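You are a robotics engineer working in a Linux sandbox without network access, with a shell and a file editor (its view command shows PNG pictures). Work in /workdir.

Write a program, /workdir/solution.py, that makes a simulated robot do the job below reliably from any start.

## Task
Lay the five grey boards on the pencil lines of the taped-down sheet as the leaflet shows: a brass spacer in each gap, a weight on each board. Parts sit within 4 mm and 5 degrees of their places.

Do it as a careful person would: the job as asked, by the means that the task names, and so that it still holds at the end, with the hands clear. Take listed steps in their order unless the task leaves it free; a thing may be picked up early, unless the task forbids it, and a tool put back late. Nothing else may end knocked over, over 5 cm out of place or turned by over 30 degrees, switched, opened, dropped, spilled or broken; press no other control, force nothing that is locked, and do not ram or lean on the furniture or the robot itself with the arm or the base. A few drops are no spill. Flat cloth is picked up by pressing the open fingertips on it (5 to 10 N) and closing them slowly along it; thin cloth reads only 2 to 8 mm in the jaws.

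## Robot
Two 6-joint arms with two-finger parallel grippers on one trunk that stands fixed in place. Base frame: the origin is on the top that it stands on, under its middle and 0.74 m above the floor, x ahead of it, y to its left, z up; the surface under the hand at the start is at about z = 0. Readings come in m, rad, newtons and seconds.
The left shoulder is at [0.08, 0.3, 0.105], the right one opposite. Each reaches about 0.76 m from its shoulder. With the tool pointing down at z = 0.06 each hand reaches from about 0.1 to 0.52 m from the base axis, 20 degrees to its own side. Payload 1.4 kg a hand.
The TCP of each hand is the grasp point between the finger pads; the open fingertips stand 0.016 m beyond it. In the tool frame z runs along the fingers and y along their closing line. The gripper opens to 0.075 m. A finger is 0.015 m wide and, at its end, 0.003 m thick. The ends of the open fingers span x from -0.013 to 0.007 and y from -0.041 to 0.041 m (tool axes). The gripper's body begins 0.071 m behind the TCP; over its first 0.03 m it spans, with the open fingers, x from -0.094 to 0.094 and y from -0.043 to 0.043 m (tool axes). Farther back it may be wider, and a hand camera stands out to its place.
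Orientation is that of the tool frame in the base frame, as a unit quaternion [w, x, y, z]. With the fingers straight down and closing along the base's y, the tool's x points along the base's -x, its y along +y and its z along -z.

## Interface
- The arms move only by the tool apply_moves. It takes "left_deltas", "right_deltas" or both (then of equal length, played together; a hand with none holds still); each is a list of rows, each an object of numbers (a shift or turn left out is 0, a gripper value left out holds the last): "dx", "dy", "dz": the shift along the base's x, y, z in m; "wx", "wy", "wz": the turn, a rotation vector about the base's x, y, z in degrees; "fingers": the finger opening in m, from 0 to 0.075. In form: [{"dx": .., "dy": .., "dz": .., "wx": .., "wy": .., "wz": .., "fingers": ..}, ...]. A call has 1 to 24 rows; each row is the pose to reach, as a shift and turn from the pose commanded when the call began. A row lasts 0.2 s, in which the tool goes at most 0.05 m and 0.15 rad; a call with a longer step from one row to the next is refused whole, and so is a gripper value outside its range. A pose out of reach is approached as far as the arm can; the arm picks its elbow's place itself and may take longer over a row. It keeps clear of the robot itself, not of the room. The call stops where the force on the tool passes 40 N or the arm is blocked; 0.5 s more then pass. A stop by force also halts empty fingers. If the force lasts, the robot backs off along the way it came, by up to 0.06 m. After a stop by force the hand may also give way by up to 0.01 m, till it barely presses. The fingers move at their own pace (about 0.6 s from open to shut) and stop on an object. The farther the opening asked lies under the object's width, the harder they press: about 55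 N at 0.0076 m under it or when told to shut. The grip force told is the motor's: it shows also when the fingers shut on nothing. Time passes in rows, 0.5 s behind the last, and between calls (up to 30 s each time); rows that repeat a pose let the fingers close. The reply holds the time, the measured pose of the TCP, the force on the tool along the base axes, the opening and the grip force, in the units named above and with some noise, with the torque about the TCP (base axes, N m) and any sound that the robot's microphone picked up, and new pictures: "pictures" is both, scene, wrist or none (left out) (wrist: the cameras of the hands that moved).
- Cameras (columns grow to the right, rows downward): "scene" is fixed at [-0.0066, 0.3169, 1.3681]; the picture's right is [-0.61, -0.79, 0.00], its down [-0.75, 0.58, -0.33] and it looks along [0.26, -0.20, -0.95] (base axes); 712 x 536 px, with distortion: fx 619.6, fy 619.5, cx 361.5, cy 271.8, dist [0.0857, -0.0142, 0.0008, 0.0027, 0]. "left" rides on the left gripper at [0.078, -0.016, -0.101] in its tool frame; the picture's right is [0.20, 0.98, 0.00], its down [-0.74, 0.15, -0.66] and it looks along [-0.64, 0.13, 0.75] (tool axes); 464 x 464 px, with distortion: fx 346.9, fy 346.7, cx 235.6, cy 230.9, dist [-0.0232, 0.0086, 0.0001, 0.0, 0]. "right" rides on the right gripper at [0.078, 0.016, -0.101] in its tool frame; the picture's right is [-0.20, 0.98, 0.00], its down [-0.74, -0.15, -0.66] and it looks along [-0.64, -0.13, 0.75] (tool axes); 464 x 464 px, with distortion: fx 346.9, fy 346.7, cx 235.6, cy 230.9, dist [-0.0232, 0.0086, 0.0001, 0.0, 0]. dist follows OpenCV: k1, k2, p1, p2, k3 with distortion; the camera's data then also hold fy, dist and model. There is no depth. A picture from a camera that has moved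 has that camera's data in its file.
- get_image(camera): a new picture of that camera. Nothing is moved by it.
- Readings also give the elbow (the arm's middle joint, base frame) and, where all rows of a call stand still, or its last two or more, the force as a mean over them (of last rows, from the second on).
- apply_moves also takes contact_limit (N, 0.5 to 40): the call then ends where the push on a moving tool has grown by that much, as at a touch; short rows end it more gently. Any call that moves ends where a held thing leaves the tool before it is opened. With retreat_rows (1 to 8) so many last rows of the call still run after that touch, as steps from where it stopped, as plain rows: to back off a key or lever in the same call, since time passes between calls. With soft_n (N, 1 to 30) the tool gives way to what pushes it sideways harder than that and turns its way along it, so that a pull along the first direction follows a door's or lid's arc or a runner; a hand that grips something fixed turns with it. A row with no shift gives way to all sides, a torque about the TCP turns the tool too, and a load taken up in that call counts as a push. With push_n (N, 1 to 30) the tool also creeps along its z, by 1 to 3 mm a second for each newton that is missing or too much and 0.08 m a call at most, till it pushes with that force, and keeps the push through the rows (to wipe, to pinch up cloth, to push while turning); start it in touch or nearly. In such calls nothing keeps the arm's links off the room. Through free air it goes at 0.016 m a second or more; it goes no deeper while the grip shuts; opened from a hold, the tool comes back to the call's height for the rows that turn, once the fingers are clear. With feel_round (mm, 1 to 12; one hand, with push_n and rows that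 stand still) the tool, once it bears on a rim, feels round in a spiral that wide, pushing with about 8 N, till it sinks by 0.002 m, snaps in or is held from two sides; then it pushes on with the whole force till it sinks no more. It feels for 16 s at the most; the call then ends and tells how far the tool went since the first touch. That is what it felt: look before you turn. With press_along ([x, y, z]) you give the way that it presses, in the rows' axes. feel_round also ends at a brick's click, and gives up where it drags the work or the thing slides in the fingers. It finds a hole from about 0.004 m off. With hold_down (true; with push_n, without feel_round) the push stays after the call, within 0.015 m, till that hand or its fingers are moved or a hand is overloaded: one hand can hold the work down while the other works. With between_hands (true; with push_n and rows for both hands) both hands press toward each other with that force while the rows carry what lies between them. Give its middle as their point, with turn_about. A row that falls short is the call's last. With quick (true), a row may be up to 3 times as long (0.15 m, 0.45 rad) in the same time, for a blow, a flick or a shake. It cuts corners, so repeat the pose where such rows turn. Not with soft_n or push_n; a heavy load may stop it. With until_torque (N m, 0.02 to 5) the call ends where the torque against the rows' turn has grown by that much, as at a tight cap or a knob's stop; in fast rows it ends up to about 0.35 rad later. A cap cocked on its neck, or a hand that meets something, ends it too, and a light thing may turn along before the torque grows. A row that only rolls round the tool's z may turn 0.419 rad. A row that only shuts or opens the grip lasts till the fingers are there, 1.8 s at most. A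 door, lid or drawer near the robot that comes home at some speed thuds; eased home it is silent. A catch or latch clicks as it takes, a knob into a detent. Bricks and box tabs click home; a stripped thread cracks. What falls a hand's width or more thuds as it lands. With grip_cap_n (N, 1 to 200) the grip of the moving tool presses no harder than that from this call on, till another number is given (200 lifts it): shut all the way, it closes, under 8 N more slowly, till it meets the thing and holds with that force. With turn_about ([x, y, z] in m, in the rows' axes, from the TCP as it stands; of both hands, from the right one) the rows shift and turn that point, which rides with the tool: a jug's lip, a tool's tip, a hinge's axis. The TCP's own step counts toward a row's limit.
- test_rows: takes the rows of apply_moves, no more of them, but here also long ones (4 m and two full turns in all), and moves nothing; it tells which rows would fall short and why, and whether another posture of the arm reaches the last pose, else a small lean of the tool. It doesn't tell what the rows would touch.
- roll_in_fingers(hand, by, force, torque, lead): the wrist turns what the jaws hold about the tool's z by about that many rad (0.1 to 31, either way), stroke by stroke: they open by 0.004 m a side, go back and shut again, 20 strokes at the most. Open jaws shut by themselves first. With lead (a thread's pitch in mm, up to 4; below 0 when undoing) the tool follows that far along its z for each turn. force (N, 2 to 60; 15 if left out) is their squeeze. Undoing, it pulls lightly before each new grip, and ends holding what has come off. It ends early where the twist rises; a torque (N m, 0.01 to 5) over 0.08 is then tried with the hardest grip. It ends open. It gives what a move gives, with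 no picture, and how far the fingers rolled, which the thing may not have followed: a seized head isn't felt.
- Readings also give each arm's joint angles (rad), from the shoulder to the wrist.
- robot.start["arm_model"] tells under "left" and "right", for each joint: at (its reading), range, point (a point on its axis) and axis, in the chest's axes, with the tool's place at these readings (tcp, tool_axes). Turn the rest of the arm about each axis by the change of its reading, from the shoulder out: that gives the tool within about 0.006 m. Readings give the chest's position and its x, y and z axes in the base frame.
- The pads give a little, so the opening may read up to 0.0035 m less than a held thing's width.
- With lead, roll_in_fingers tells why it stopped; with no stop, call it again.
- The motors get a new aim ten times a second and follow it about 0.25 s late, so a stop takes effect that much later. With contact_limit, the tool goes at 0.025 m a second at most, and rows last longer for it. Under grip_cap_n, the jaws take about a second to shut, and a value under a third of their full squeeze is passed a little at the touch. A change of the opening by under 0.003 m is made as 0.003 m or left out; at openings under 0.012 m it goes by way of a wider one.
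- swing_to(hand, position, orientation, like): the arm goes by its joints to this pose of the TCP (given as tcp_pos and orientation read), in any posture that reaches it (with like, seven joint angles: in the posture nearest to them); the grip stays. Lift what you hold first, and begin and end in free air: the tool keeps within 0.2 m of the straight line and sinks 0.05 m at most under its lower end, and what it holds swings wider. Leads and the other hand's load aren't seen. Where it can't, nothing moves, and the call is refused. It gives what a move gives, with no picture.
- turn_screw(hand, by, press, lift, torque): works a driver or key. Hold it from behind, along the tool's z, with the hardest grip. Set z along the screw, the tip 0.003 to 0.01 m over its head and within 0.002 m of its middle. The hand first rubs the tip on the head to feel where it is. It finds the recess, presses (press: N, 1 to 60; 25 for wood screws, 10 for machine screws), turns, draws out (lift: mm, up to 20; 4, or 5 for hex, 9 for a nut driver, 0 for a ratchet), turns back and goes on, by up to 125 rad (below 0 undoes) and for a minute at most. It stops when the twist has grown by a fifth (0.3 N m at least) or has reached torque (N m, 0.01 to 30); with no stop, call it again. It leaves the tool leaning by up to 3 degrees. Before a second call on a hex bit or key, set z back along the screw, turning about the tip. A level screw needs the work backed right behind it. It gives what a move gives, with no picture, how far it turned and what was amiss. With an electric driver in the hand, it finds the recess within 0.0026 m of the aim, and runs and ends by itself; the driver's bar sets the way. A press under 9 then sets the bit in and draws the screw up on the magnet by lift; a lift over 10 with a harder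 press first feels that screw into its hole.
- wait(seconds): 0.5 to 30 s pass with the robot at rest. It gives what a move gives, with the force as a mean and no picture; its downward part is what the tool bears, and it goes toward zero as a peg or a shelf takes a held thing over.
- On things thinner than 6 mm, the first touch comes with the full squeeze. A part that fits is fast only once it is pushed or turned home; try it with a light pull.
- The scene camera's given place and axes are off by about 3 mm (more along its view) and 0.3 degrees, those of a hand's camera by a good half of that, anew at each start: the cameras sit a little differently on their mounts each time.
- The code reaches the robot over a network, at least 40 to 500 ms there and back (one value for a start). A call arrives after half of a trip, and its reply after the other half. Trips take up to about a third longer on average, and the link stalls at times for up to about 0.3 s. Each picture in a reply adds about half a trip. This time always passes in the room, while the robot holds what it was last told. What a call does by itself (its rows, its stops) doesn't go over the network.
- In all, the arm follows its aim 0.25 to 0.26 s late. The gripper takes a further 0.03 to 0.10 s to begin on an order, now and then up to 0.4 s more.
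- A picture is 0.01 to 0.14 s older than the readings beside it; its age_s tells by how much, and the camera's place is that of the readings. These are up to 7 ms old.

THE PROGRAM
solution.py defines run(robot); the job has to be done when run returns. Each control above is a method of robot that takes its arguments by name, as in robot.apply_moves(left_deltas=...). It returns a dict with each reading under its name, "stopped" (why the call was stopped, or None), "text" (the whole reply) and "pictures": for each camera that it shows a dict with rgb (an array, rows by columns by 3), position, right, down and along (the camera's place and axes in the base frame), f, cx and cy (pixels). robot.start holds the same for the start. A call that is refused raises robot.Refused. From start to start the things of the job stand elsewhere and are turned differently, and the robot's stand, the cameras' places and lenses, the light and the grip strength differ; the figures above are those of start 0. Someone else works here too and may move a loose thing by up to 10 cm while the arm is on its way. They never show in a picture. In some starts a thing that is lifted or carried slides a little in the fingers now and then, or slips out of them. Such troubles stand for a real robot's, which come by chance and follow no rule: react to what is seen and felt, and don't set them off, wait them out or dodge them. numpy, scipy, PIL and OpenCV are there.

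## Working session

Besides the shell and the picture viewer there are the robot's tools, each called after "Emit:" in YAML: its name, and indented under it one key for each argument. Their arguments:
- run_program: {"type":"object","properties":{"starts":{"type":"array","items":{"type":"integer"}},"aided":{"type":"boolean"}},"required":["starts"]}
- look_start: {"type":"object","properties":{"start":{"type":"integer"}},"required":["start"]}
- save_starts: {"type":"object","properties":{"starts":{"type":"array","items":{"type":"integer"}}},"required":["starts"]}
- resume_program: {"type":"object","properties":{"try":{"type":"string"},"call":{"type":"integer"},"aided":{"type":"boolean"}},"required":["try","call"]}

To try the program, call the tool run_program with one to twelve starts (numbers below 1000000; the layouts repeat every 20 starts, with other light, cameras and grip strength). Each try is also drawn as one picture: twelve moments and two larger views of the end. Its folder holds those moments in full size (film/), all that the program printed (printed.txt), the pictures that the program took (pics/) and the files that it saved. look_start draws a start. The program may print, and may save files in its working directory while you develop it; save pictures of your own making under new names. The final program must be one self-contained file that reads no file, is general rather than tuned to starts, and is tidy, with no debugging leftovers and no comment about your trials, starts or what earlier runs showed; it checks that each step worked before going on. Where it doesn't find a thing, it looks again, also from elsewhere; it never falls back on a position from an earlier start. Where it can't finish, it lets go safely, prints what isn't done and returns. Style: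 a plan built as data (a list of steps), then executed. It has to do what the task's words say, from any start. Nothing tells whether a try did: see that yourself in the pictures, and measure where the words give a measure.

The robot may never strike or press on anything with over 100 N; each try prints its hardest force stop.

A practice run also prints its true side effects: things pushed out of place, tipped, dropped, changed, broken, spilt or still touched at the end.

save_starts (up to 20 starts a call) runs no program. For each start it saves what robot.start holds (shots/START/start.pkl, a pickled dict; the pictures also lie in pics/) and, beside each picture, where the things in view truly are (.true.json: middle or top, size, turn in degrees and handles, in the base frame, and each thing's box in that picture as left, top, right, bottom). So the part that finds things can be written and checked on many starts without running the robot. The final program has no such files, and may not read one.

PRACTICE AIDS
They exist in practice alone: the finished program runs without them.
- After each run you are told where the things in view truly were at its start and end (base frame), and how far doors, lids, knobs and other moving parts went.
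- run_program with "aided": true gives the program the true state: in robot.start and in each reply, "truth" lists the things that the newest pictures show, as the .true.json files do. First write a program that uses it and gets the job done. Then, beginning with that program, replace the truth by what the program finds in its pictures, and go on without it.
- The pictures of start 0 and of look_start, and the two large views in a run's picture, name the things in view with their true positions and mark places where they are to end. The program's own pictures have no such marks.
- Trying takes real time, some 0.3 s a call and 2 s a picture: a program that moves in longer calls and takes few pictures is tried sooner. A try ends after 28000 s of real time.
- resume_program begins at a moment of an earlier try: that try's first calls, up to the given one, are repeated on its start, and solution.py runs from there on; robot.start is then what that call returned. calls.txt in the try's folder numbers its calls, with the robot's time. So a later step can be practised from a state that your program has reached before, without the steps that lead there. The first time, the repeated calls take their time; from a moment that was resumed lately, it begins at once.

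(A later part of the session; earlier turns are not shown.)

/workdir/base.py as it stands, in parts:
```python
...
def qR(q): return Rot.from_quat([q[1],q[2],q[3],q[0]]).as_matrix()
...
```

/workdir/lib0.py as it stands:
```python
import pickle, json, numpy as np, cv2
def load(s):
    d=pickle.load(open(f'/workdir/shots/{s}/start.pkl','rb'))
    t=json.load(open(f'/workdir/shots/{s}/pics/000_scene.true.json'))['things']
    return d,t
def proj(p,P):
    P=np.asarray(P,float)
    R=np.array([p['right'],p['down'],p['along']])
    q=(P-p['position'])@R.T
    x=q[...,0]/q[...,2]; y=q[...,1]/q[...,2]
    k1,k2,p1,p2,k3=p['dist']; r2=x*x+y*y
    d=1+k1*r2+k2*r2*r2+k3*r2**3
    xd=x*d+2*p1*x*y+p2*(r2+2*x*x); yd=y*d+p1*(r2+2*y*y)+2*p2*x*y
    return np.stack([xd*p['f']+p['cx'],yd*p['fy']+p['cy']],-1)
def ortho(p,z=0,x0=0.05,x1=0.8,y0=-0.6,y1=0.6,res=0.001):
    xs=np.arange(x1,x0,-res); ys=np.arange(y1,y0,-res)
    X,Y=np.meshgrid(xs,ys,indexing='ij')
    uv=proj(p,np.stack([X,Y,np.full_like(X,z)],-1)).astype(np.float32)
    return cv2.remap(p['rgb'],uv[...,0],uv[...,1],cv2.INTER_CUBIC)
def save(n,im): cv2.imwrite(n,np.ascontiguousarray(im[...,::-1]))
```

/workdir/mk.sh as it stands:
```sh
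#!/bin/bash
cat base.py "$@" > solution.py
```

View /workdir/runs/003_start0/film.png

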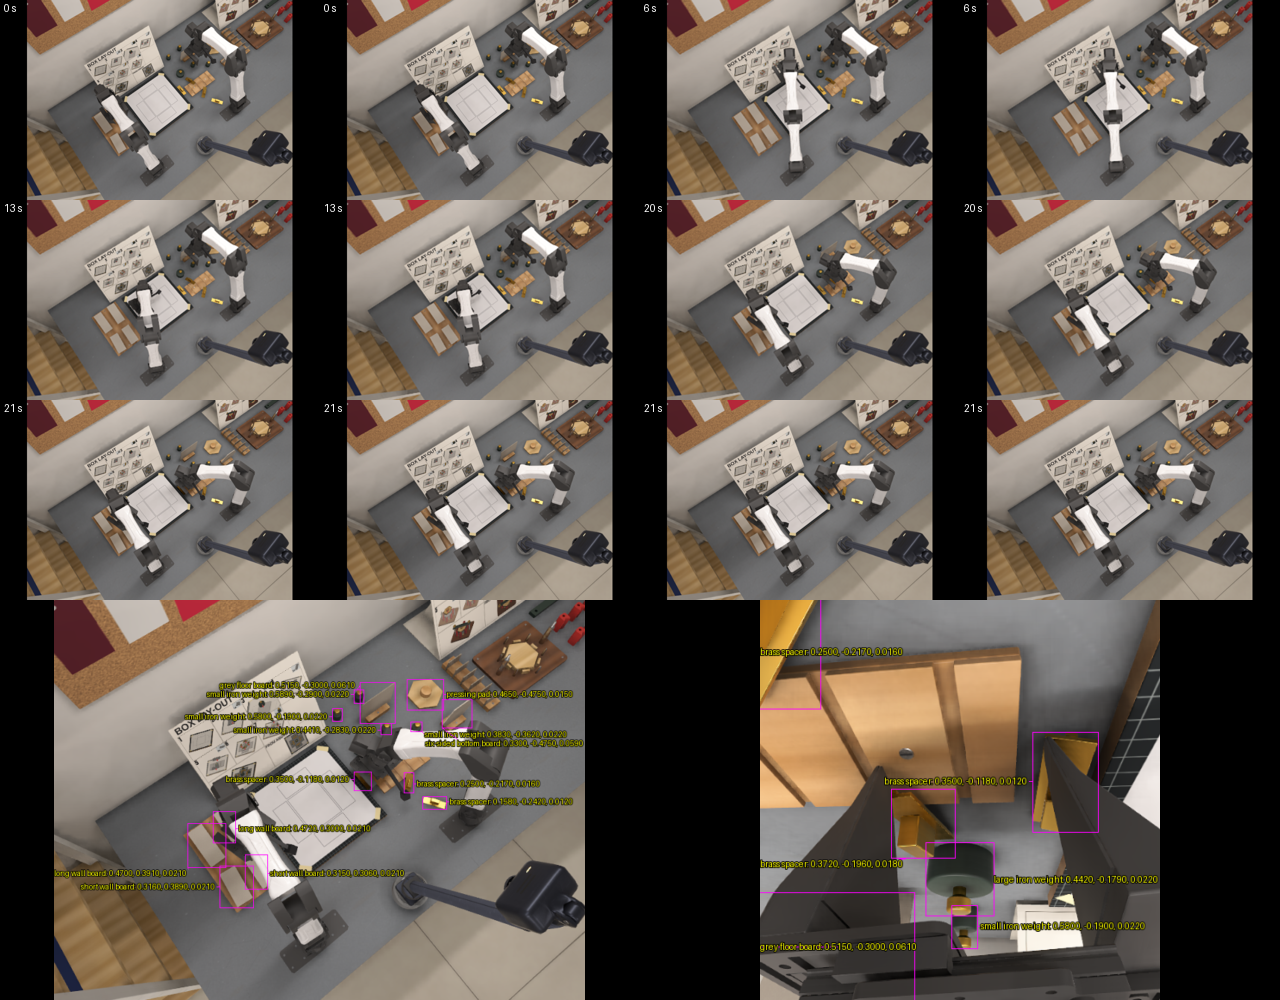

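```bash
cd /workdir; cat >> lib0.py <<'E'
def sheetof(files,out,cols=3,scale=1.0):
    ims=[cv2.imread(f) if isinstance(f,str) else f[...,::-1].copy() for f in files]
    h=max(i.shape[0] for i in ims); w=max(i.shape[1] for i in ims)
    res=[]
    for f,i in zip(files,ims):
        c=np.zeros((h,w,3),np.uint8); c[:i.shape[0],:i.shape[1]]=i
        if isinstance(f,str): cv2.putText(c,f.split('/')[-1][:-4],(4,16),0,0.55,(0,0,255),2)
        res.append(c)
    while len(res)%cols: res.append(np.zeros((h,w,3),np.uint8))
    im=np.vstack([np.hstack(res[i:i+cols]) for i in range(0,len(res),cols)])
    if scale!=1: im=cv2.resize(im,None,fx=scale,fy=scale,interpolation=cv2.INTER_AREA if scale<1 else cv2.INTER_CUBIC)
    cv2.imwrite(out,im)
E
cat > sh.py <<'E'
import sys
from lib0 import *
cols=int(sys.argv[1]); sc=float(sys.argv[2])
sheetof(sys.argv[3:],'/workdir/v/s.png',cols,sc)
E
python3 sh.py 3 1 runs/003_start0/pics/{002,003,004,006,007,008}_left.png runs/003_start0/pics/{010_left,013_right,015_right}.png; grep -o "stopped.*" runs/003_start0/printed.txt | cut -c1-200 | head -3; python3 -c "
import pickle
L=pickle.load(open('runs/003_start0/log.pkl','rb'))
for t,r in L[:1]+L[5:7]: print({k:v for k,v in r.items() if k not in('truth','pictures','text') and 'right' not in k})"
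```

```text
stopped', 'text', 't', 'left_tcp_pos', 'left_orientation', 'left_ft_force', 'left_mean force', 'left_wrist_torque', 'left_width', 'left_gripper_force', 'left_joint angles', 'left_elbow', 'right_tcp_po
stopped in row 5 (left hand): the force on the tool passed its limit at 50 N (the readings are from after the stop); the commanded pose is now the measured one t 14.5
stopped', 'text', 'taken', 'truth', 'pictures']) taken
{'stopped': None, 't': 1.0, 'left_tcp_pos': [0.3961, 0.2963, 0.1512], 'left_orientation': [-0.001, 0.0, 1.0, -0.003], 'left_ft_force': [-0.9, 0.0, -1.3], 'left_wrist_torque': [-0.02, -0.03, -0.02], 'left_width': 0.075, 'left_gripper_force': 0.1, 'left_joint angles': [0.007, 0.443, 0.0, 1.178, 1.524, 1.566, 0.007], 'left_elbow': [0.1931, 0.2989, 0.3438], 'left hand out of reach, approached as far as the arm can': 'row 2 (row 2: joint 4 at its end (1 is at the shoulder); short by 0.036 m and 0.0 rad)', "left joints allow a turn about the tool's z of": [2.094, -2.094], 'chest position': [0.0001, -0.0, 0.105], 'chest axes': [[1.0, 0.0, 0.0], [0.0, 1.0, 0.0], [0.0, 0.0, 1.0]]}
{'stopped': None, 't': 9.1, 'left_tcp_pos': [0.4368, 0.042, 0.0785], 'left_orientation': [0.033, 0.0, 0.999, -0.016], 'left_ft_force': [0.2, 0.0, 0.3], 'left_wrist_torque': [-0.05, -0.1, -0.01], 'left_width': 0.075, 'left_gripper_force': 0.0, 'left_joint angles': [0.553, 0.92, 0.0, 0.667, 1.482, 1.578, 0.552], 'left_elbow': [0.256, 0.1791, 0.2652], 'left hand out of reach, approached as far as the arm can': 'row 3 (row 3: joint 4 at its end (1 is at the shoulder); short by 0.005 m and 0.017 rad)', "left joints allow a turn about the tool's z of": [0.0, -1.396], 'chest position': [0.0001, -0.0, 0.105], 'chest axes': [[1.0, 0.0, 0.0], [0.0, 1.0, 0.0], [0.0, 0.0, 1.0]]}
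{'stopped': None, 't': 12.7, 'left_tcp_pos': [0.3811, 0.1427, 0.0313], 'left_orientation': [0.123, -0.684, 0.71, 0.113], 'left_ft_force': [0.8, -2.1, 3.0], 'left_mean force': [1.44, -2.17, 2.46], 'left_wrist_torque': [-0.05, -0.04, -0.09], 'left_width': 0.075, 'left_gripper_force': 0.1, 'left_joint angles': [0.49, 0.429, 0.0, 1.66, 1.197, 1.874, 2.044], 'left_elbow': [0.1747, 0.2391, 0.345], "left joints allow a turn about the tool's z of": [4.189, 0.0], 'chest position': [0.0001, -0.0, 0.105], 'chest axes': [[1.0, 0.0, 0.0], [0.0, 1.0, 0.0], [0.0, 0.0, 1.0]]}
```

View /workdir/v/s.png

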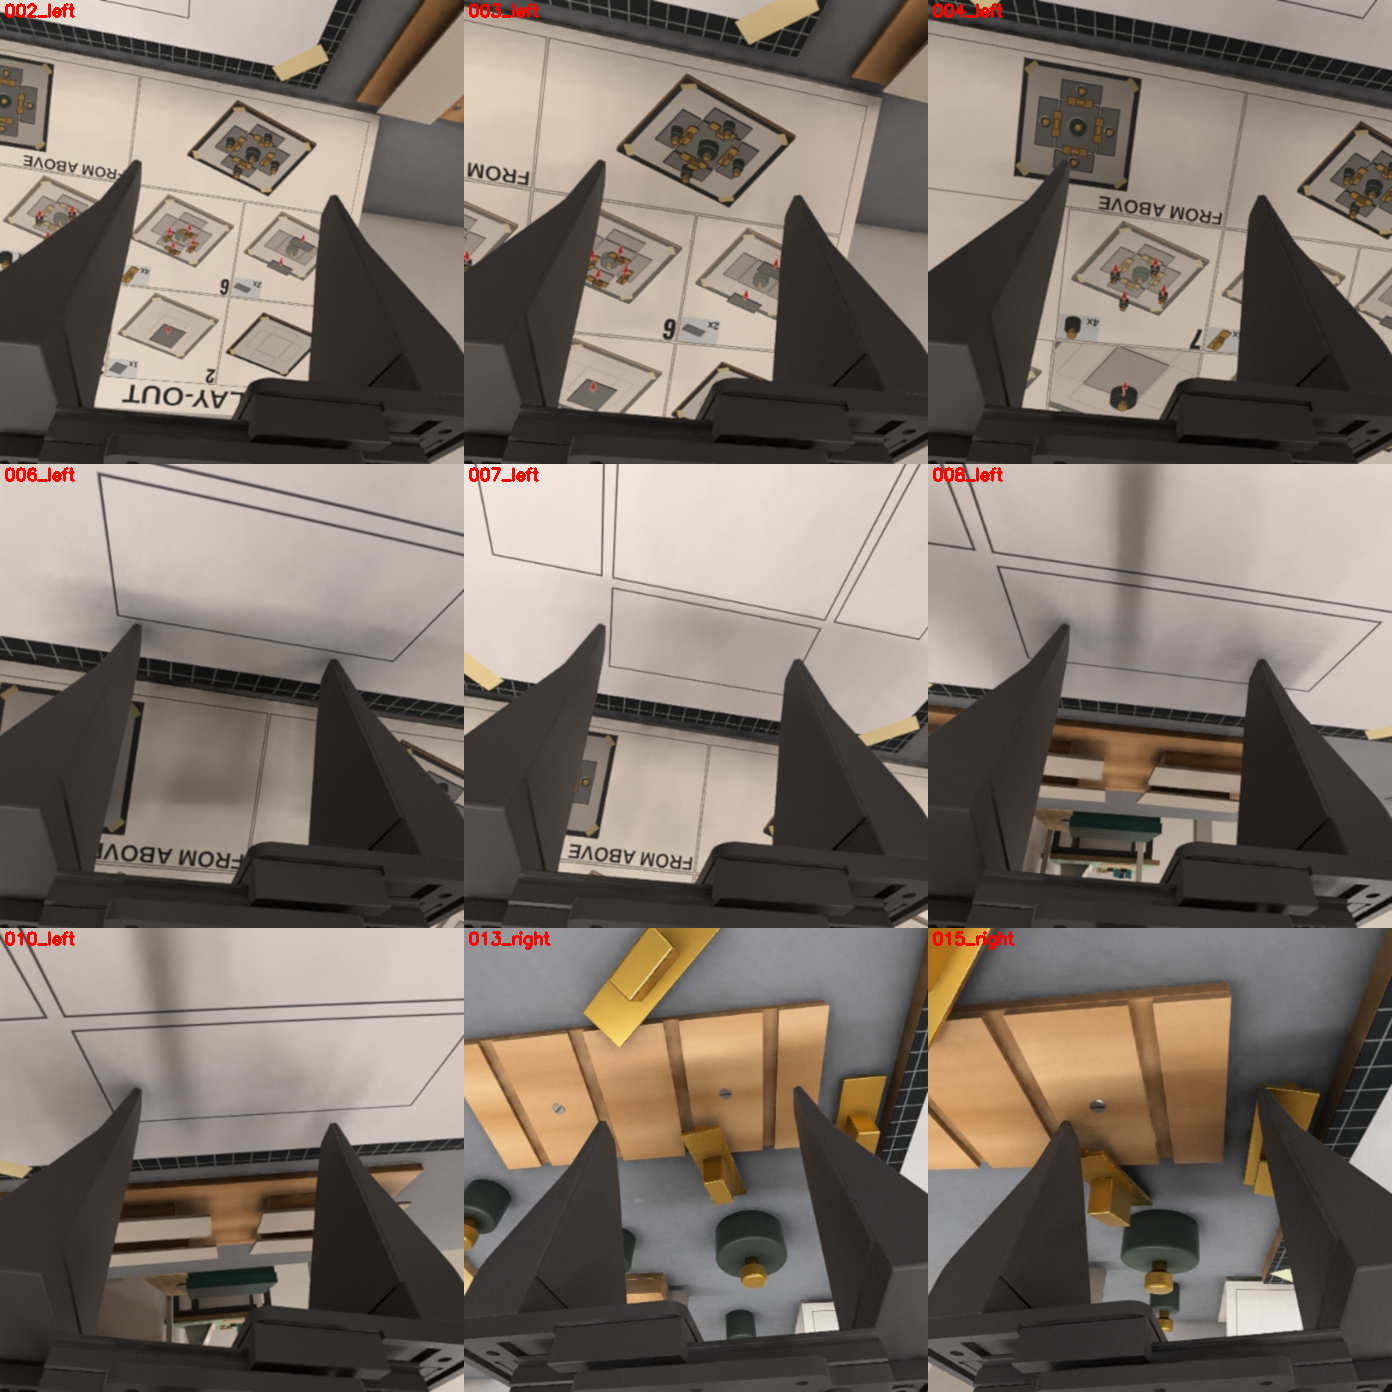

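```bash
cd /workdir; python3 -c "
from lib0 import *
a=cv2.imread('runs/003_start0/pics/004_left.png'); b=cv2.imread('runs/003_start0/pics/003_left.png'); c=cv2.imread('runs/003_start0/pics/013_right.png')
H=cv2.getPerspectiveTransform(np.float32([[199,191],[86,176],[97,58],[213,79]]),np.float32([[20,20],[680,20],[680,680],[20,680]]))
A=cv2.warpPerspective(a,H,(700,700),flags=cv2.INTER_LANCZOS4)
B=cv2.resize(b[50:230,150:330][::-1,::-1],(700,700),interpolation=cv2.INTER_LANCZOS4)
C=cv2.resize(c[0:300,100:464],(700,577),interpolation=cv2.INTER_LANCZOS4)
D=cv2.resize(a[210:420,110:320][::-1,::-1],(700,577),interpolation=cv2.INTER_LANCZOS4)
cv2.imwrite('v/s.png',np.vstack([np.hstack([A,B]),np.hstack([C,D])]))
"
```

```text
(no output)
```

View /workdir/v/s.png

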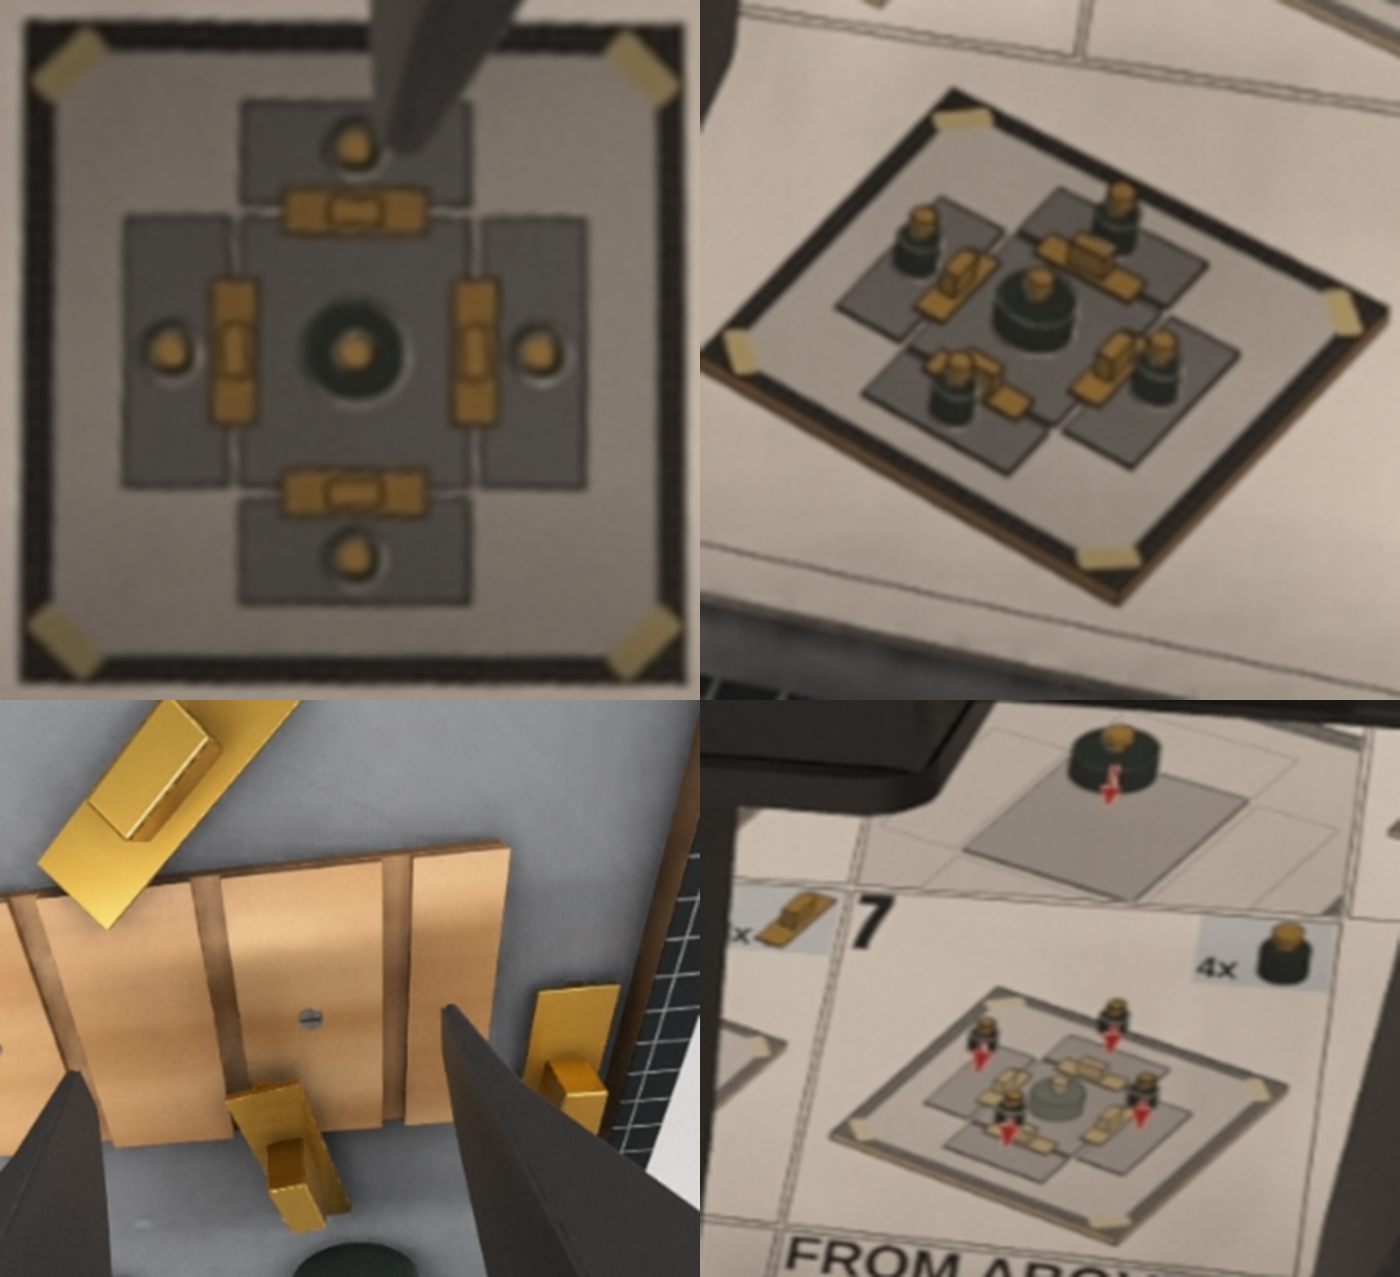

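```bash
cd /workdir; cat > kin.py <<'E'
class Kin:
    """Closed-form kinematics of one arm, built from the robot's own description."""
    def __init__(s,model,chest):
        keep=[0,1,3,4,5,6]
        s.at=np.array(model['at'])[keep]; s.lim=np.array(model['range'])[keep]
        s.pt=np.array(model['point'])[keep]+chest
        s.ax=np.array(model['axis'])[keep]; s.ax/=np.linalg.norm(s.ax,axis=1)[:,None]
        s.p0=np.array(model['tcp'])+chest
        s.R0=Rot.from_matrix(np.array(model['tool_axes']).T).as_matrix()
    def chain(s,q):
        R=np.eye(3); t=np.zeros(3); pts=[]; axs=[]
        for i in range(6):
            pts.append(R@s.pt[i]+t); axs.append(R@s.ax[i])
            Ri=cv2.Rodrigues(s.ax[i]*(q[i]-s.at[i]))[0]
            t=R@(s.pt[i]-Ri@s.pt[i])+t; R=R@Ri
        return R@s.p0+t,R@s.R0,np.array(pts),np.array(axs)
    def fk(s,q): return s.chain(q)[:2]
    def jac(s,q):
        p,R,pts,axs=s.chain(q)
        return np.vstack([np.cross(axs,p-pts).T,axs.T])
    def ik(s,p,R,q):
        q=np.array(q,float)
        for _ in range(60):
            pp,RR=s.fk(q); e=np.r_[p-pp,cv2.Rodrigues(R@RR.T)[0].ravel()*0.2]
            if np.linalg.norm(e)<1e-5: return q
            J=s.jac(q); J[3:]*=0.2
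            dq=J.T@np.linalg.solve(J@J.T+1e-5*np.eye(6),e)
            q=np.clip(q+dq*min(1,0.4/np.abs(dq).max()),s.lim[:,0],s.lim[:,1])
        return None
def q6(r,h): return np.array(r[h+'_joint angles'])[[0,1,3,4,5,6]]
E
python3 -c "
exec(open('base.py').read()); exec(open('kin.py').read())
from lib0 import *
np.set_printoptions(precision=4,suppress=True,linewidth=150)
d,t=load(0)
L=pickle.load(open('runs/003_start0/log.pkl','rb'))
for h in('left','right'):
  k=Kin(d['arm_model'][h],np.array(d['chest position']))
  print(k.chain(np.array([0,0,np.pi/2,np.pi/2,np.pi/2,0])))
  for t,r in L[::2]:
    p,R=k.fk(q6(r,h)); print(h,(p-r[h+'_tcp_pos'])*1000,np.degrees(Rot.from_matrix(R@qR(r[h+'_orientation']).T).as_rotvec()))
for t,r in L:
  for h,p in r.get('pictures',{}).items():
    if h=='scene':continue
    R=qR(r[h+'_orientation']); print(h,R.T@(p['position']-r[h+'_tcp_pos']),R.T@p['right'],R.T@p['along'],p['age_s'])
for s in (5,8,16):
  d,t=load(s)
  for h in('left','right'):
    k=Kin(d['arm_model'][h],np.array(d['chest position']))
    c=k.chain(np.array([0,0,np.pi/2,np.pi/2,np.pi/2,0])); print(s,h,c[0],c[2].ravel(), d['pictures'][h]['cx'],d['pictures'][h]['cy'],d['pictures'][h]['dist'])
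"
```

```text
(array([0.2811, 0.3   , 0.1888]), array([[-1.    ,  0.    ,  0.0001],
       [ 0.    ,  1.    , -0.    ],
       [-0.0001, -0.    , -1.    ]]), array([[0.0601, 0.3   , 0.0641],
       [0.0801, 0.2999, 0.105 ],
       [0.0801, 0.3   , 0.369 ],
       [0.3251, 0.3   , 0.4291],
       [0.3646, 0.3001, 0.3551],
       [0.325 , 0.3   , 0.3198]]), array([[ 0.    ,  0.    , -1.    ],
       [ 0.    ,  1.    ,  0.    ],
       [ 0.    ,  1.    , -0.    ],
       [ 0.    ,  1.    , -0.    ],
       [ 1.    , -0.    ,  0.    ],
       [-0.0001,  0.0001,  1.    ]]))
left [ 0.0112  0.235  -0.1163] [ 0.0695  0.079  -0.0013]
left [0.3461 0.2469 0.578 ] [-0.0208 -0.0018  0.1266]
left [ 0.2555 -0.024   0.3404] [-0.0907 -0.0397 -0.0107]
left [-0.1457  0.1436 -0.1058] [-0.0445  0.0738 -0.0803]
left [ 0.2213 -0.065  -0.0029] [ 0.0204 -0.0502  0.0708]
left [ 0.0882 -0.1894  0.1819] [-0.0075 -0.1045 -0.0385]
(array([ 0.2811, -0.3   ,  0.1887]), array([[-1.    , -0.0001, -0.0001],
       [-0.0001,  1.    , -0.    ],
       [ 0.0001, -0.    , -1.    ]]), array([[ 0.0601, -0.3   ,  0.0641],
       [ 0.0801, -0.3   ,  0.105 ],
       [ 0.0801, -0.3   ,  0.3691],
       [ 0.3251, -0.2999,  0.429 ],
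       [ 0.3646, -0.2999,  0.355 ],
       [ 0.3251, -0.3   ,  0.3197]]), array([[ 0.    ,  0.    ,  1.    ],
       [-0.0001,  1.    ,  0.    ],
       [-0.0001,  1.    ,  0.    ],
       [-0.0001,  1.    ,  0.    ],
       [-1.    , -0.0001,  0.0001],
       [-0.0001, -0.0001, -1.    ]]))
right [-0.1296  0.1155  0.0037] [-0.0263 -0.0253  0.0624]
right [-0.1296  0.1155  0.0037] [-0.0263 -0.0253  0.0624]
right [-0.1296  0.1155  0.0037] [-0.0263 -0.0253  0.0624]
right [-0.1296  0.1155  0.0037] [-0.0263 -0.0253  0.0624]
right [-0.1296  0.0155  0.0037] [-0.0263 -0.0253  0.0624]
right [ 0.0727  0.1611 -0.0815] [0.0314 0.0675 0.0021]
left [ 0.0783 -0.0163 -0.1013] [ 0.2033  0.9791 -0.0021] [-0.6431  0.1352  0.7538] 0.028
left [ 0.0778 -0.0162 -0.1013] [ 0.2026  0.9792 -0.0011] [-0.6421  0.1337  0.7549] 0.045
left [ 0.0781 -0.0157 -0.1009] [0.2014 0.9795 0.0009] [-0.6434  0.1317  0.754 ] 0.049
left [ 0.0779 -0.0159 -0.101 ] [0.2026 0.9793 0.0007] [-0.643   0.1326  0.7543] 0.043
left [ 0.0782 -0.0161 -0.1012] [ 0.2022  0.9794 -0.0013] [-0.6429  0.1336  0.7543] 0.022
left [ 0.078  -0.0158 -0.1012] [ 0.2018  0.9794 -0.0002] [-0.6425  0.1325  0.7546] 0.02
left [ 0.0782 -0.0158 -0.1011] [0.202  0.9794 0.001 ] [-0.6434  0.1319  0.7541] 0.051
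right [ 0.0768  0.0151 -0.1005] [-0.2035  0.979  -0.0006] [-0.6428 -0.1332  0.7544] 0.052
right [ 0.0768  0.0149 -0.1003] [-0.2035  0.9791  0.0005] [-0.6428 -0.134   0.7542] 0.045
5 left [0.2811 0.3    0.1885] [0.0601 0.3    0.0639 0.0801 0.2999 0.1048 0.0801 0.2999 0.3689 0.3251 0.3    0.4288 0.3646 0.3    0.3548 0.3252 0.3    0.3195] 235.6 230.9 [-0.0232  0.0086  0.0001  0.      0.    ]
5 right [ 0.2811 -0.3001  0.1886] [ 0.0601 -0.3     0.0639  0.0801 -0.3     0.1048  0.0801 -0.3     0.3689  0.3251 -0.3     0.4288  0.3646 -0.3     0.3548  0.3251 -0.3001  0.3195] 235.6 230.9 [-0.0232  0.0086  0.0001  0.      0.    ]
8 left [0.2808 0.2998 0.1889] [0.0598 0.2998 0.0642 0.0798 0.2998 0.1051 0.0798 0.2998 0.3691 0.3248 0.2998 0.4291 0.3643 0.2998 0.3552 0.3248 0.2999 0.3198] 235.6 230.9 [-0.0232  0.0086  0.0001  0.      0.    ]
8 right [ 0.2808 -0.3002  0.1888] [ 0.0598 -0.3002  0.0642  0.0798 -0.3002  0.1051  0.0798 -0.3002  0.3691  0.3248 -0.3002  0.4291  0.3643 -0.3002  0.3551  0.3248 -0.3002  0.3198] 235.6 230.9 [-0.0232  0.0086  0.0001  0.      0.    ]
16 left [0.2809 0.2999 0.1886] [0.06   0.3    0.064  0.08   0.3    0.1049 0.08   0.3    0.369  0.325  0.3    0.429  0.3644 0.3    0.355  0.3249 0.3    0.3197] 235.6 230.9 [-0.0232  0.0086  0.0001  0.      0.    ]
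16 right [ 0.281  -0.3     0.1886] [ 0.06   -0.3     0.064   0.08   -0.3     0.1049  0.08   -0.3     0.3689  0.325  -0.3     0.429   0.3645 -0.3     0.355   0.325  -0.3     0.3197] 235.6 230.9 [-0.0232  0.0086  0.0001  0.      0.    ]
```

```bash
cd /workdir; cat > base.py <<'E'
import numpy as np, cv2, pickle, json
from scipy.spatial.transform import Rotation as Rot
np.set_printoptions(precision=4,suppress=True,linewidth=170)
def qR(q): return Rot.from_quat([q[1],q[2],q[3],q[0]]).as_matrix()
def Rq(R):
    q=Rot.from_matrix(R).as_quat(); return [float(q[3]),float(q[0]),float(q[1]),float(q[2])]
DOWN=np.diag([-1.,1,-1])
def rv(v): return cv2.Rodrigues(np.array(v,float))[0]
def vr(R): return Rot.from_matrix(R).as_rotvec()
def Rz(d): return rv([0,0,np.radians(d)])
def Ry(d): return rv([0,np.radians(d),0])
def Rx(d): return rv([np.radians(d),0,0])
SG={'left':1,'right':-1}
LO=np.array([-2.583,-1.536,0.035,-1.536,0.035,-2.059]); HI=np.array([3.019,2.059,3.054,1.536,3.107,2.059])
OFF=np.array([0.044,0,0.1663])
def fk(h,q):
    s=SG[h]; A=rv([0,0,-s*q[0]]); 
    p=np.array([0.06,0.3*s,0.105])+A@[0.02,0,0]
    B=A@rv([0,q[1],0]); p=p+B@[0,0,0.264]
    B=B@rv([0,q[2]-np.pi/2,0]); p=p+B@[0.245,0,0.06]
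    B=B@rv([0,q[3]-np.pi/2,0]); p=p+B@[0,0,-0.074]
    R=B@rv([s*(q[4]-np.pi/2),0,0])@rv([0,0,s*q[5]])@DOWN
    return p+R@OFF,R
def ik(h,p,R,margin=0.03):
    s=SG[h]; W=np.array(p)-R@OFF-[0.06,0.3*s,0.105]
    a=np.arctan2(W[1],W[0]); M=rv([0,0,-a])@R@DOWN
    phi=np.arctan2(M[0,2],M[2,2]); b=np.arcsin(np.clip(-M[1,2],-1,1)); c=np.arctan2(M[1,0],M[1,1])
    r=np.hypot(W[0],W[1])-0.02+0.074*np.sin(phi); z=W[2]+0.074*np.cos(phi)
    L1=0.264; L2=np.hypot(0.245,0.06); d=np.hypot(r,z)
    if d>L1+L2-0.004: return None
    q1=np.arctan2(r,z)-np.arccos(np.clip((L1*L1+d*d-L2*L2)/(2*L1*d),-1,1))
    q2=np.arccos(np.clip((d*d-L1*L1-L2*L2)/(2*L1*L2),-1,1))+np.arctan2(0.06,0.245)
    q=np.array([-s*a,q1,q2,phi+np.pi-q1-q2,np.pi/2+s*b,s*c])
    return q if np.all((q>LO+margin)&(q<HI-margin)) else None
def q6(r,h): return np.array(r[h+'_joint angles'])[[0,1,3,4,5,6]]
class Bot:
    def __init__(s,robot,quiet=False):
        s.r=robot; s.last=robot.start; s.log=[]; s.quiet=quiet
        s.cmd={h:s.pose(h) for h in SG}
    def pose(s,h): return np.array(s.last[h+'_tcp_pos']),qR(s.last[h+'_orientation'])
    def rec(s,r,tag=''):
        s.last=r; s.log.append((tag,dict(r))); return r
    def rows(s,h,poses,fingers=None,tag='',**kw):
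        p0,R0=s.cmd[h]; rows=[]
        for p,R in poses:
            row=dict(zip(('dx','dy','dz','wx','wy','wz'),map(float,np.r_[p-p0,np.degrees(vr(R@R0.T))])))
            if fingers is not None: row['fingers']=fingers
            rows.append(row)
        r=s.rec(s.r.apply_moves(**{h+'_deltas':rows},**kw),tag)
        s.cmd[h]=poses[-1] if not r['stopped'] else s.pose(h)
        r['cmd']=s.log[-1][1]['cmd']=poses[-1]
        pp,RR=s.pose(h); p,R=poses[-1]
        if not s.quiet: print(tag,h[0],np.round(p,4),'err',np.round((pp-p)*1000,1),np.round(np.degrees(vr(RR@R.T)),1),'F',r.get(h+'_mean force',r[h+'_ft_force']),'w',r[h+'_width'],r[h+'_gripper_force'],r['stopped'] or '',[v for k,v in r.items() if 'reach' in k or 'sound' in k] or '')
        return r
    def move(s,h,p,R,fingers=None,step=0.04,hold=2,joint=False,tag='',**kw):
        p=np.array(p,float); p0,R0=s.cmd[h]; d=p-p0; w=vr(R@R0.T)
        q1=ik(h,p,R); assert q1 is not None,('unreachable',p,R)
        n=max(1,int(np.ceil(max(np.linalg.norm(d)/step,np.linalg.norm(w)/0.13))))
        poses=[(p0+d*i/n,rv(w*i/n)@R0) for i in range(1,n+1)]
        if joint or any(ik(h,*x,0.01) is None for x in poses):
            q0=ik(h,p0,R0,-0.1)
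            while True:
                poses=[fk(h,q0+(q1-q0)*i/n) for i in range(1,n+1)]
                if all(np.linalg.norm(a[0]-b[0])<=step*1.1 and np.linalg.norm(vr(a[1]@b[1].T))<0.14 for a,b in zip([(p0,R0)]+poses,poses)): break
                n+=1
        poses+=[poses[-1]]*hold
        while len(poses)>24:
            s.rows(h,poses[:20],fingers); poses=poses[20:]
        return s.rows(h,poses,fingers,tag,**kw)
    def dump(s,n='log.pkl'): pickle.dump(s.log,open(n,'wb'))
E
python3 -c "
exec(open('base.py').read())
L=pickle.load(open('runs/003_start0/log.pkl','rb'))
for h in SG:
  for t,r in L[::2]:
    q=q6(r,h); p,R=fk(h,q); print(h,(p-r[h+'_tcp_pos'])*1000,np.degrees(vr(R@qR(r[h+'_orientation']).T)),np.abs(ik(h,p,R,-1)-q).max().round(5))
for tilt in (-15,0,15,30,45,60):
  print(tilt,[(z,(lambda a:(round(min(a),2),round(max(a),2)) if a else None)([float(x) for x in np.arange(0.03,0.8,0.01) if ik('left',[0.06+x,0.3,z],Ry(-tilt)@DOWN) is not None])) for z in (0.02,0.06,0.1,0.15,0.2,0.25)])
"
cat > e2.py <<'E'
def run(robot):
    b=Bot(robot,quiet=False)
    t=[x for x in robot.start['truth'] if x['name']=='grey floor board'][0]['centre']
    c=np.array([t[0]-0.14,t[1]+0.355,0.015])
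    rng=np.random.default_rng(1)
    for h in SG:
        p,R=b.cmd[h]
        b.move(h,[0.33,0.36*SG[h],0.17],Ry(-5)@DOWN)
    for h in SG:
        n=0
        while n<16:
            base=np.array([0.06,0.3*SG[h]]); az=np.degrees(np.arctan2(*(c[:2]-base)[::-1]))
            R=Rz(az)@Ry(-rng.uniform(-10,45))@Rx(rng.uniform(-20,20))@Rz(rng.uniform(-100,100))@DOWN
            tgt=c+np.r_[rng.uniform(-0.06,0.06,2),0]
            look=R@np.array([-0.5,0,0.87]); d=rng.uniform(0.17,0.3)
            p=tgt-d*look-R@[0.078,0,-0.101]
            if p[2]<0.075 or p[0]>0.47 or look[2]>-0.55 or ik(h,p,R,0.08) is None or abs(p[1]-c[1])>0.18: continue
            p0,R0=b.cmd[h]; q0=ik(h,p0,R0,-.1); q1=ik(h,p,R)
            if min(fk(h,q0+(q1-q0)*u)[0][2] for u in np.linspace(0,1,12))<0.07: continue
            b.move(h,p,R,joint=True,pictures='wrist',tag='cal',fingers=[0.075,0.05,0.025,0.0][n%4],hold=4)
            n+=1
        b.move(h,[0.33,0.36*SG[h],0.17],Ry(-5)@DOWN,joint=True)
    b.rec(robot.apply_moves(left_deltas=[{}],pictures='scene'),'scene')
    h='left'
    b.move(h,[0.36,0.12,0.08],Rz(-30)@Ry(-10)@DOWN,joint=True,fingers=0.075)
    for ax in range(3):
        for sgn in (1,-1):
            for i in range(7):
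                p,R=b.cmd[h]; p=p.copy(); p[ax]+=sgn*0.001
                b.move(h,p,R,hold=1,tag='step')
    b.dump()
E
./mk.sh e2.py
```

```text
left [-0.0671  0.2421 -0.1996] [0.0703 0.0826 0.0002] 0.0
left [0.2533 0.2471 0.4934] [-0.0194  0.0007  0.1286] 0.0
left [ 0.1395 -0.0186  0.2556] [-0.0888 -0.0383 -0.0088] 0.0
left [-0.2955  0.099  -0.2038] [-0.0402  0.0727 -0.0796] 0.0
left [ 0.1424 -0.0701 -0.0815] [ 0.0216 -0.0478  0.0724] 0.0
left [ 0.0095 -0.1944  0.1034] [-0.0063 -0.102  -0.0369] 0.0
right [-0.269   0.12    0.0272] [-0.0239 -0.0319  0.055 ] 0.0
right [-0.269   0.12    0.0272] [-0.0239 -0.0319  0.055 ] 0.0
right [-0.269   0.12    0.0272] [-0.0239 -0.0319  0.055 ] 0.0
right [-0.269   0.12    0.0272] [-0.0239 -0.0319  0.055 ] 0.0
right [-0.269   0.02    0.0272] [-0.0239 -0.0319  0.055 ] 0.0
right [-0.027   0.1824 -0.0919] [ 0.035   0.0625 -0.0053] 0.0
-15 [(0.02, (0.03, 0.37)), (0.06, (0.03, 0.34)), (0.1, (0.06, 0.28)), (0.15, None), (0.2, None), (0.25, None)]
0 [(0.02, (0.03, 0.46)), (0.06, (0.03, 0.44)), (0.1, (0.05, 0.4)), (0.15, (0.12, 0.33)), (0.2, None), (0.25, None)]
15 [(0.02, (0.03, 0.52)), (0.06, (0.03, 0.51)), (0.1, (0.04, 0.49)), (0.15, (0.08, 0.45)), (0.2, (0.15, 0.39)), (0.25, None)]
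30 [(0.02, (0.06, 0.59)), (0.06, (0.05, 0.57)), (0.1, (0.05, 0.56)), (0.15, (0.06, 0.53)), (0.2, (0.09, 0.49)), (0.25, (0.14, 0.45))]
45 [(0.02, (0.13, 0.65)), (0.06, (0.11, 0.64)), (0.1, (0.09, 0.63)), (0.15, (0.09, 0.6)), (0.2, (0.09, 0.57)), (0.25, (0.09, 0.53))]
60 [(0.02, (0.27, 0.71)), (0.06, (0.18, 0.7)), (0.1, (0.16, 0.69)), (0.15, (0.13, 0.67)), (0.2, (0.13, 0.65)), (0.25, (0.13, 0.61))]
```

Emit:
run_program:
  starts: [0]
  aided: true

```text
start 0: the program ran to its end; ended at 158 s after 81 calls; force stops 0; side effects: none; picture: runs/004_start0/film.png
truly, at the start (base frame, m): grey floor board middle [0.515, -0.3, 0.061], turned 0.0 degrees; long wall board middle [0.47, 0.391, 0.021], turned -90.0 degrees; long wall board middle [0.472, 0.3, 0.021], turned -92.0 degrees; short wall board middle [0.316, 0.389, 0.021], turned -95.0 degrees; short wall board middle [0.315, 0.306, 0.021], turned -92.0 degrees; brass spacer middle [0.366, -0.197, 0.019], turned 102.0 degrees; brass spacer middle [0.35, -0.116, 0.012], turned -90.0 degrees; brass spacer middle [0.25, -0.217, 0.016], turned -139.0 degrees; brass spacer middle [0.158, -0.242, 0.012], turned 124.0 degrees; large iron weight middle [0.442, -0.179, 0.022], turned 1.0 degrees; small iron weight middle [0.383, -0.362, 0.022], turned 47.0 degrees; small iron weight middle [0.58, -0.19, 0.022], turned -31.0 degrees; small iron weight middle [0.441, -0.283, 0.022], turned -69.0 degrees; small iron weight middle [0.589, -0.29, 0.022], turned -124.0 degrees; six-sided bottom board middle [0.33, -0.475, 0.059], turned -180.0 degrees; pressing pad middle [0.465, -0.475, 0.015], turned -90.0 degrees
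truly, at the end (base frame, m): grey floor board middle [0.515, -0.3, 0.061], turned 0.0 degrees; long wall board middle [0.47, 0.391, 0.021], turned -90.0 degrees; long wall board middle [0.472, 0.3, 0.021], turned -92.0 degrees; short wall board middle [0.316, 0.389, 0.021], turned -95.0 degrees; short wall board middle [0.315, 0.306, 0.021], turned -92.0 degrees; brass spacer middle [0.366, -0.197, 0.019], turned 102.0 degrees; brass spacer middle [0.35, -0.116, 0.012], turned -90.0 degrees; brass spacer middle [0.25, -0.217, 0.016], turned -139.0 degrees; brass spacer middle [0.158, -0.242, 0.012], turned 124.0 degrees; large iron weight middle [0.442, -0.179, 0.022], turned 1.0 degrees; small iron weight middle [0.383, -0.362, 0.022], turned 47.0 degrees; small iron weight middle [0.58, -0.19, 0.022], turned -31.0 degrees; small iron weight middle [0.441, -0.283, 0.022], turned -69.0 degrees; small iron weight middle [0.589, -0.29, 0.022], turned -124.0 degrees; six-sided bottom board middle [0.33, -0.475, 0.059], turned -180.0 degrees; pressing pad middle [0.465, -0.475, 0.015], turned -90.0 degrees
 w 0.075 0.1  
step l [0.36  0.123 0.08 ] err [-0.1 -0.5 -0.8] [0.1 0.3 0.3] F [0.4, -0.6, -0.3] w 0.075 0.0  
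step l [0.36  0.124 0.08 ] err [-0.6 -0.7 -1.4] [0.1 0.3 0.3] F [1.5, -0.4, 1.2] w 0.075 0.1  
step l [0.36  0.125 0.08 ] err [-0.3 -1.2 -1.4] [0.1 0.3 0.3] F [0.0, -0.4, -0.5] w 0.075 0.1  
step l [0.36  0.126 0.08 ] err [-0.3 -0.4 -1.2] [0.1 0.3 0.3] F [0.8, -1.0, -0.1] w 0.075 0.0  
step l [0.36  0.127 0.08 ] err [-0.3 -1.4 -1.2] [0.1 0.3 0.3] F [0.9, 0.2, 0.0] w 0.075 0.1  
step l [0.36  0.126 0.08 ] err [-0.4 -0.5 -1.2] [0.1 0.3 0.3] F [-0.1, -0.4, 0.5] w 0.075 0.0  
step l [0.36  0.125 0.08 ] err [-0.7  0.1 -1.4] [0.2 0.5 0.2] F [0.4, 1.0, 0.2] w 0.075 0.0  
step l [0.36  0.124 0.08 ] err [-0.8  0.8 -1.4] [0.2 0.5 0.1] F [-0.2, 0.2, -0.6] w 0.075 0.1  
step l [0.36  0.123 0.08 ] err [-1.1  1.1 -1.3] [0.2 0.5 0.1] F [0.2, 0.0, -0.1] w 0.075 0.0  
step l [0.36  0.122 0.08 ] err [-1.4  1.6 -1.4] [0.2 0.5 0.1] F [0.2, 0.5, 0.1] w 0.075 0.1  
step l [0.36  0.121 0.08 ] err [-1.9  1.8 -1.5] [0.2 0.5 0.1] F [-0.5, 0.9, -1.0] w 0.075 0.0  
step l [0.36 0.12 0.08] err [-1.4  1.8 -0.8] [0.  0.4 0.1] F [-0.5, 1.6, -0.9] w 0.075 0.0  
step l [0.36  0.12  0.081] err [-0.3  0.9 -0.1] [-0.1  0.   0.1] F [-0.5, -0.1, 0.0] w 0.075 0.0  
step l [0.36  0.12  0.082] err [0.2 0.5 0.4] [-0.2 -0.   0.1] F [0.1, 0.8, -0.1] w 0.075 0.1  
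step l [0.36  0.12  0.083] err [0.5 0.1 0.5] [-0.2 -0.1  0.2] F [-0.7, 0.0, 0.0] w 0.075 0.1  
step l [0.36  0.12  0.084] err [0.4 0.3 0.2] [-0.1 -0.1  0.2] F [-1.1, 0.6, -0.8] w 0.075 0.0  
step l [0.36  0.12  0.085] err [-0.3  0.2 -0.5] [-0.1  0.   0.2] F [-0.5, 0.8, -0.6] w 0.075 0.0  
step l [0.36  0.12  0.086] err [-0.4  0.3 -0.5] [-0.   0.2  0.2] F [-2.2, 0.8, -0.6] w 0.075 0.0  
step l [0.36  0.12  0.087] err [-0.7  0.4 -1.2] [0.  0.3 0.2] F [-0.4, 0.4, 0.2] w 0.075 0.1  
step l [0.36  0.12  0.086] err [-0.7  0.4 -0.3] [0.  0.3 0.2] F [-0.1, -0.5, 0.4] w 0.075 0.1  
step l [0.36  0.12  0.085] err [-0.4  0.8  0.7] [0.  0.3 0.2] F [0.5, 0.2, -0.1] w 0.075 0.0  
step l [0.36  0.12  0.084] err [-0.2  0.3  1.7] [-0.   0.2  0.2] F [0.2, 0.9, 0.0] w 0.075 0.1  
step l [0.36  0.12  0.083] err [0.  0.6 1.9] [-0.1  0.   0.2] F [0.1, -0.2, 0.3] w 0.075 0.0  
step l [0.36  0.12  0.082] err [0.3 0.5 2.4] [-0.2 -0.   0.2] F [0.1, -0.7, -0.1] w 0.075 0.1  
step l [0.36  0.12  0.081] err [0.4 0.4 2.5] [-0.2 -0.   0.2] F [0.4, -0.9, 1.1] w 0.075 0.0  
step l [0.36 0.12 0.08] err [0.5 0.3 3. ] [-0.2 -0.1  0.2] F [0.2, -0.3, 1.0] w 0.075 0.0
```

```bash
cd /workdir; cut -c1-130 runs/004_start0/printed.txt | sed -n '1,12p;38,62p'; python3 sh.py 6 0.55 $(ls runs/004_start0/pics/*.png | grep -v 000_ | grep -v scene | head -24)
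```

```text
 l [0.33 0.36 0.17] err [ 0.3  0.5 -0.4] [0.2 0.2 0.2] F [1.69, 0.12, 0.89] w 0.075 0.1  
 r [ 0.33 -0.36  0.17] err [ 0.3 -1.7 -2.5] [-0.2  0.3 -0. ] F [1.25, -0.23, 0.49] w 0.075 0.0  
cal l [0.3969 0.0595 0.1068] err [-1.1  1.2  1.9] [-0.6 -0.1  0.3] F [-0.53, 0.36, 0.17] w 0.075 0.0  
cal l [0.3401 0.0366 0.1052] err [1.1 1.6 1.3] [ 0.2 -0.3 -0.2] F [-0.94, 1.64, -0.68] w 0.05 0.1  
cal l [0.3329 0.1437 0.1408] err [ 0.8  1.  -0.9] [ 0.7 -0.1 -0.6] F [0.82, -0.35, 0.13] w 0.025 0.0  
cal l [0.3008 0.078  0.1351] err [ 0.6  0.9 -0.6] [ 0.1  0.4 -0.2] F [1.4, -0.08, 0.62] w 0.0 42.8  
cal l [0.3877 0.1249 0.0911] err [0.7 0.1 0.9] [ 0.2 -0.4  0.1] F [-2.19, 0.02, -0.68] w 0.075 0.1  
cal l [0.2881 0.0776 0.0784] err [ 2.5  1.6 -2.1] [0.6 0.4 0. ] F [1.22, -0.24, -0.03] w 0.05 0.0  
cal l [0.2929 0.0467 0.0816] err [-0.8  1.4 -1.2] [ 0.   0.  -0.3] F [-0.81, 1.35, -0.57] w 0.025 0.1  
cal l [0.2381 0.0985 0.1247] err [ 3.  -1.2 -0.1] [ 0.1 -0.1  0.5] F [0.72, -0.81, 0.03] w 0.0 42.3  
cal l [0.3086 0.0427 0.0911] err [ 0.2 -0.3 -0.5] [-0.5 -0.2 -0.3] F [-1.43, 1.52, -0.99] w 0.075 0.1  
cal l [0.3801 0.1389 0.0934] err [-0.6 -0.3  0.1] [ 0.3 -0.1  0.3] F [1.03, -1.09, 0.51] w 0.05 0.1  
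 l [0.36 0.12 0.08] err [-0.6  0.3  2.5] [-0.2 -0.2 -0. ] F [0.46, -0.58, 0.04] w 0.075 0.1  
step l [0.361 0.12  0.08 ] err [-1.3  0.5  1.5] [-0.1  0.   0.1] F [-0.5, 0.0, 0.1] w 0.075 0.1  
step l [0.362 0.12  0.08 ] err [-1.9  0.4  0.5] [-0.   0.2  0.1] F [0.2, 0.0, -0.1] w 0.075 0.1  
step l [0.363 0.12  0.08 ] err [-2.1  0.3  0.4] [-0.   0.2  0.1] F [-1.8, 0.0, -1.0] w 0.075 0.1  
step l [0.364 0.12  0.08 ] err [-2.7  0.  -0.4] [0.  0.3 0.1] F [-1.0, 0.1, -0.4] w 0.075 0.0  
step l [0.365 0.12  0.08 ] err [-1.7 -0.5  0. ] [-0.1  0.   0.2] F [-0.3, 0.7, -0.1] w 0.075 0.1  
step l [0.366 0.12  0.08 ] err [-2.2 -0.3  0.3] [-0.2 -0.   0.2] F [-0.3, 0.5, -0.2] w 0.075 0.0  
step l [0.367 0.12  0.08 ] err [-1.4 -1.2  0.7] [-0.1 -0.1  0.3] F [-0.7, -0.1, -0.9] w 0.075 0.0  
step l [0.366 0.12  0.08 ] err [-0.5 -1.3  0.7] [-0.2 -0.1  0.2] F [-0.5, -0.6, 0.2] w 0.075 0.0  
step l [0.365 0.12  0.08 ] err [-0.7 -0.7 -0.4] [-0.   0.2  0.2] F [0.5, -0.5, 0.7] w 0.075 0.2  
step l [0.364 0.12  0.08 ] err [-0.3 -0.5 -0.9] [0.  0.3 0.2] F [1.0, -1.0, 0.2] w 0.075 0.1  
step l [0.363 0.12  0.08 ] err [-0.2 -0.4 -1.6] [0.  0.4 0.2] F [1.2, -0.6, 0.2] w 0.075 0.1  
step l [0.362 0.12  0.08 ] err [-0.2 -0.2 -1.5] [0.1 0.3 0.1] F [0.7, 0.2, 0.4] w 0.075 0.1  
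step l [0.361 0.12  0.08 ] err [ 0.8 -0.2 -1.5] [0.1 0.3 0.1] F [1.3, -0.8, 0.2] w 0.075 0.0  
step l [0.36 0.12 0.08] err [ 0.4  0.2 -1.4] [0.1 0.3 0.1] F [0.9, 0.2, -0.1] w 0.075 0.1  
step l [0.36  0.121 0.08 ] err [ 0.4 -0.2 -0.7] [0.  0.4 0.2] F [1.3, -0.6, 1.2] w 0.075 0.1  
step l [0.36  0.122 0.08 ] err [ 0.2  0.  -0.5] [0.1 0.2 0.3] F [3.2, -2.2, 0.7] w 0.075 0.1  
step l [0.36  0.123 0.08 ] err [-0.1 -0.5 -0.8] [0.1 0.3 0.3] F [0.4, -0.6, -0.3] w 0.075 0.0  
step l [0.36  0.124 0.08 ] err [-0.6 -0.7 -1.4] [0.1 0.3 0.3] F [1.5, -0.4, 1.2] w 0.075 0.1  
step l [0.36  0.125 0.08 ] err [-0.3 -1.2 -1.4] [0.1 0.3 0.3] F [0.0, -0.4, -0.5] w 0.075 0.1  
step l [0.36  0.126 0.08 ] err [-0.3 -0.4 -1.2] [0.1 0.3 0.3] F [0.8, -1.0, -0.1] w 0.075 0.0  
step l [0.36  0.127 0.08 ] err [-0.3 -1.4 -1.2] [0.1 0.3 0.3] F [0.9, 0.2, 0.0] w 0.075 0.1  
step l [0.36  0.126 0.08 ] err [-0.4 -0.5 -1.2] [0.1 0.3 0.3] F [-0.1, -0.4, 0.5] w 0.075 0.0  
step l [0.36  0.125 0.08 ] err [-0.7  0.1 -1.4] [0.2 0.5 0.2] F [0.4, 1.0, 0.2] w 0.075 0.0  
step l [0.36  0.124 0.08 ] err [-0.8  0.8 -1.4] [0.2 0.5 0.1] F [-0.2, 0.2, -0.6] w 0.075 0.1  
```

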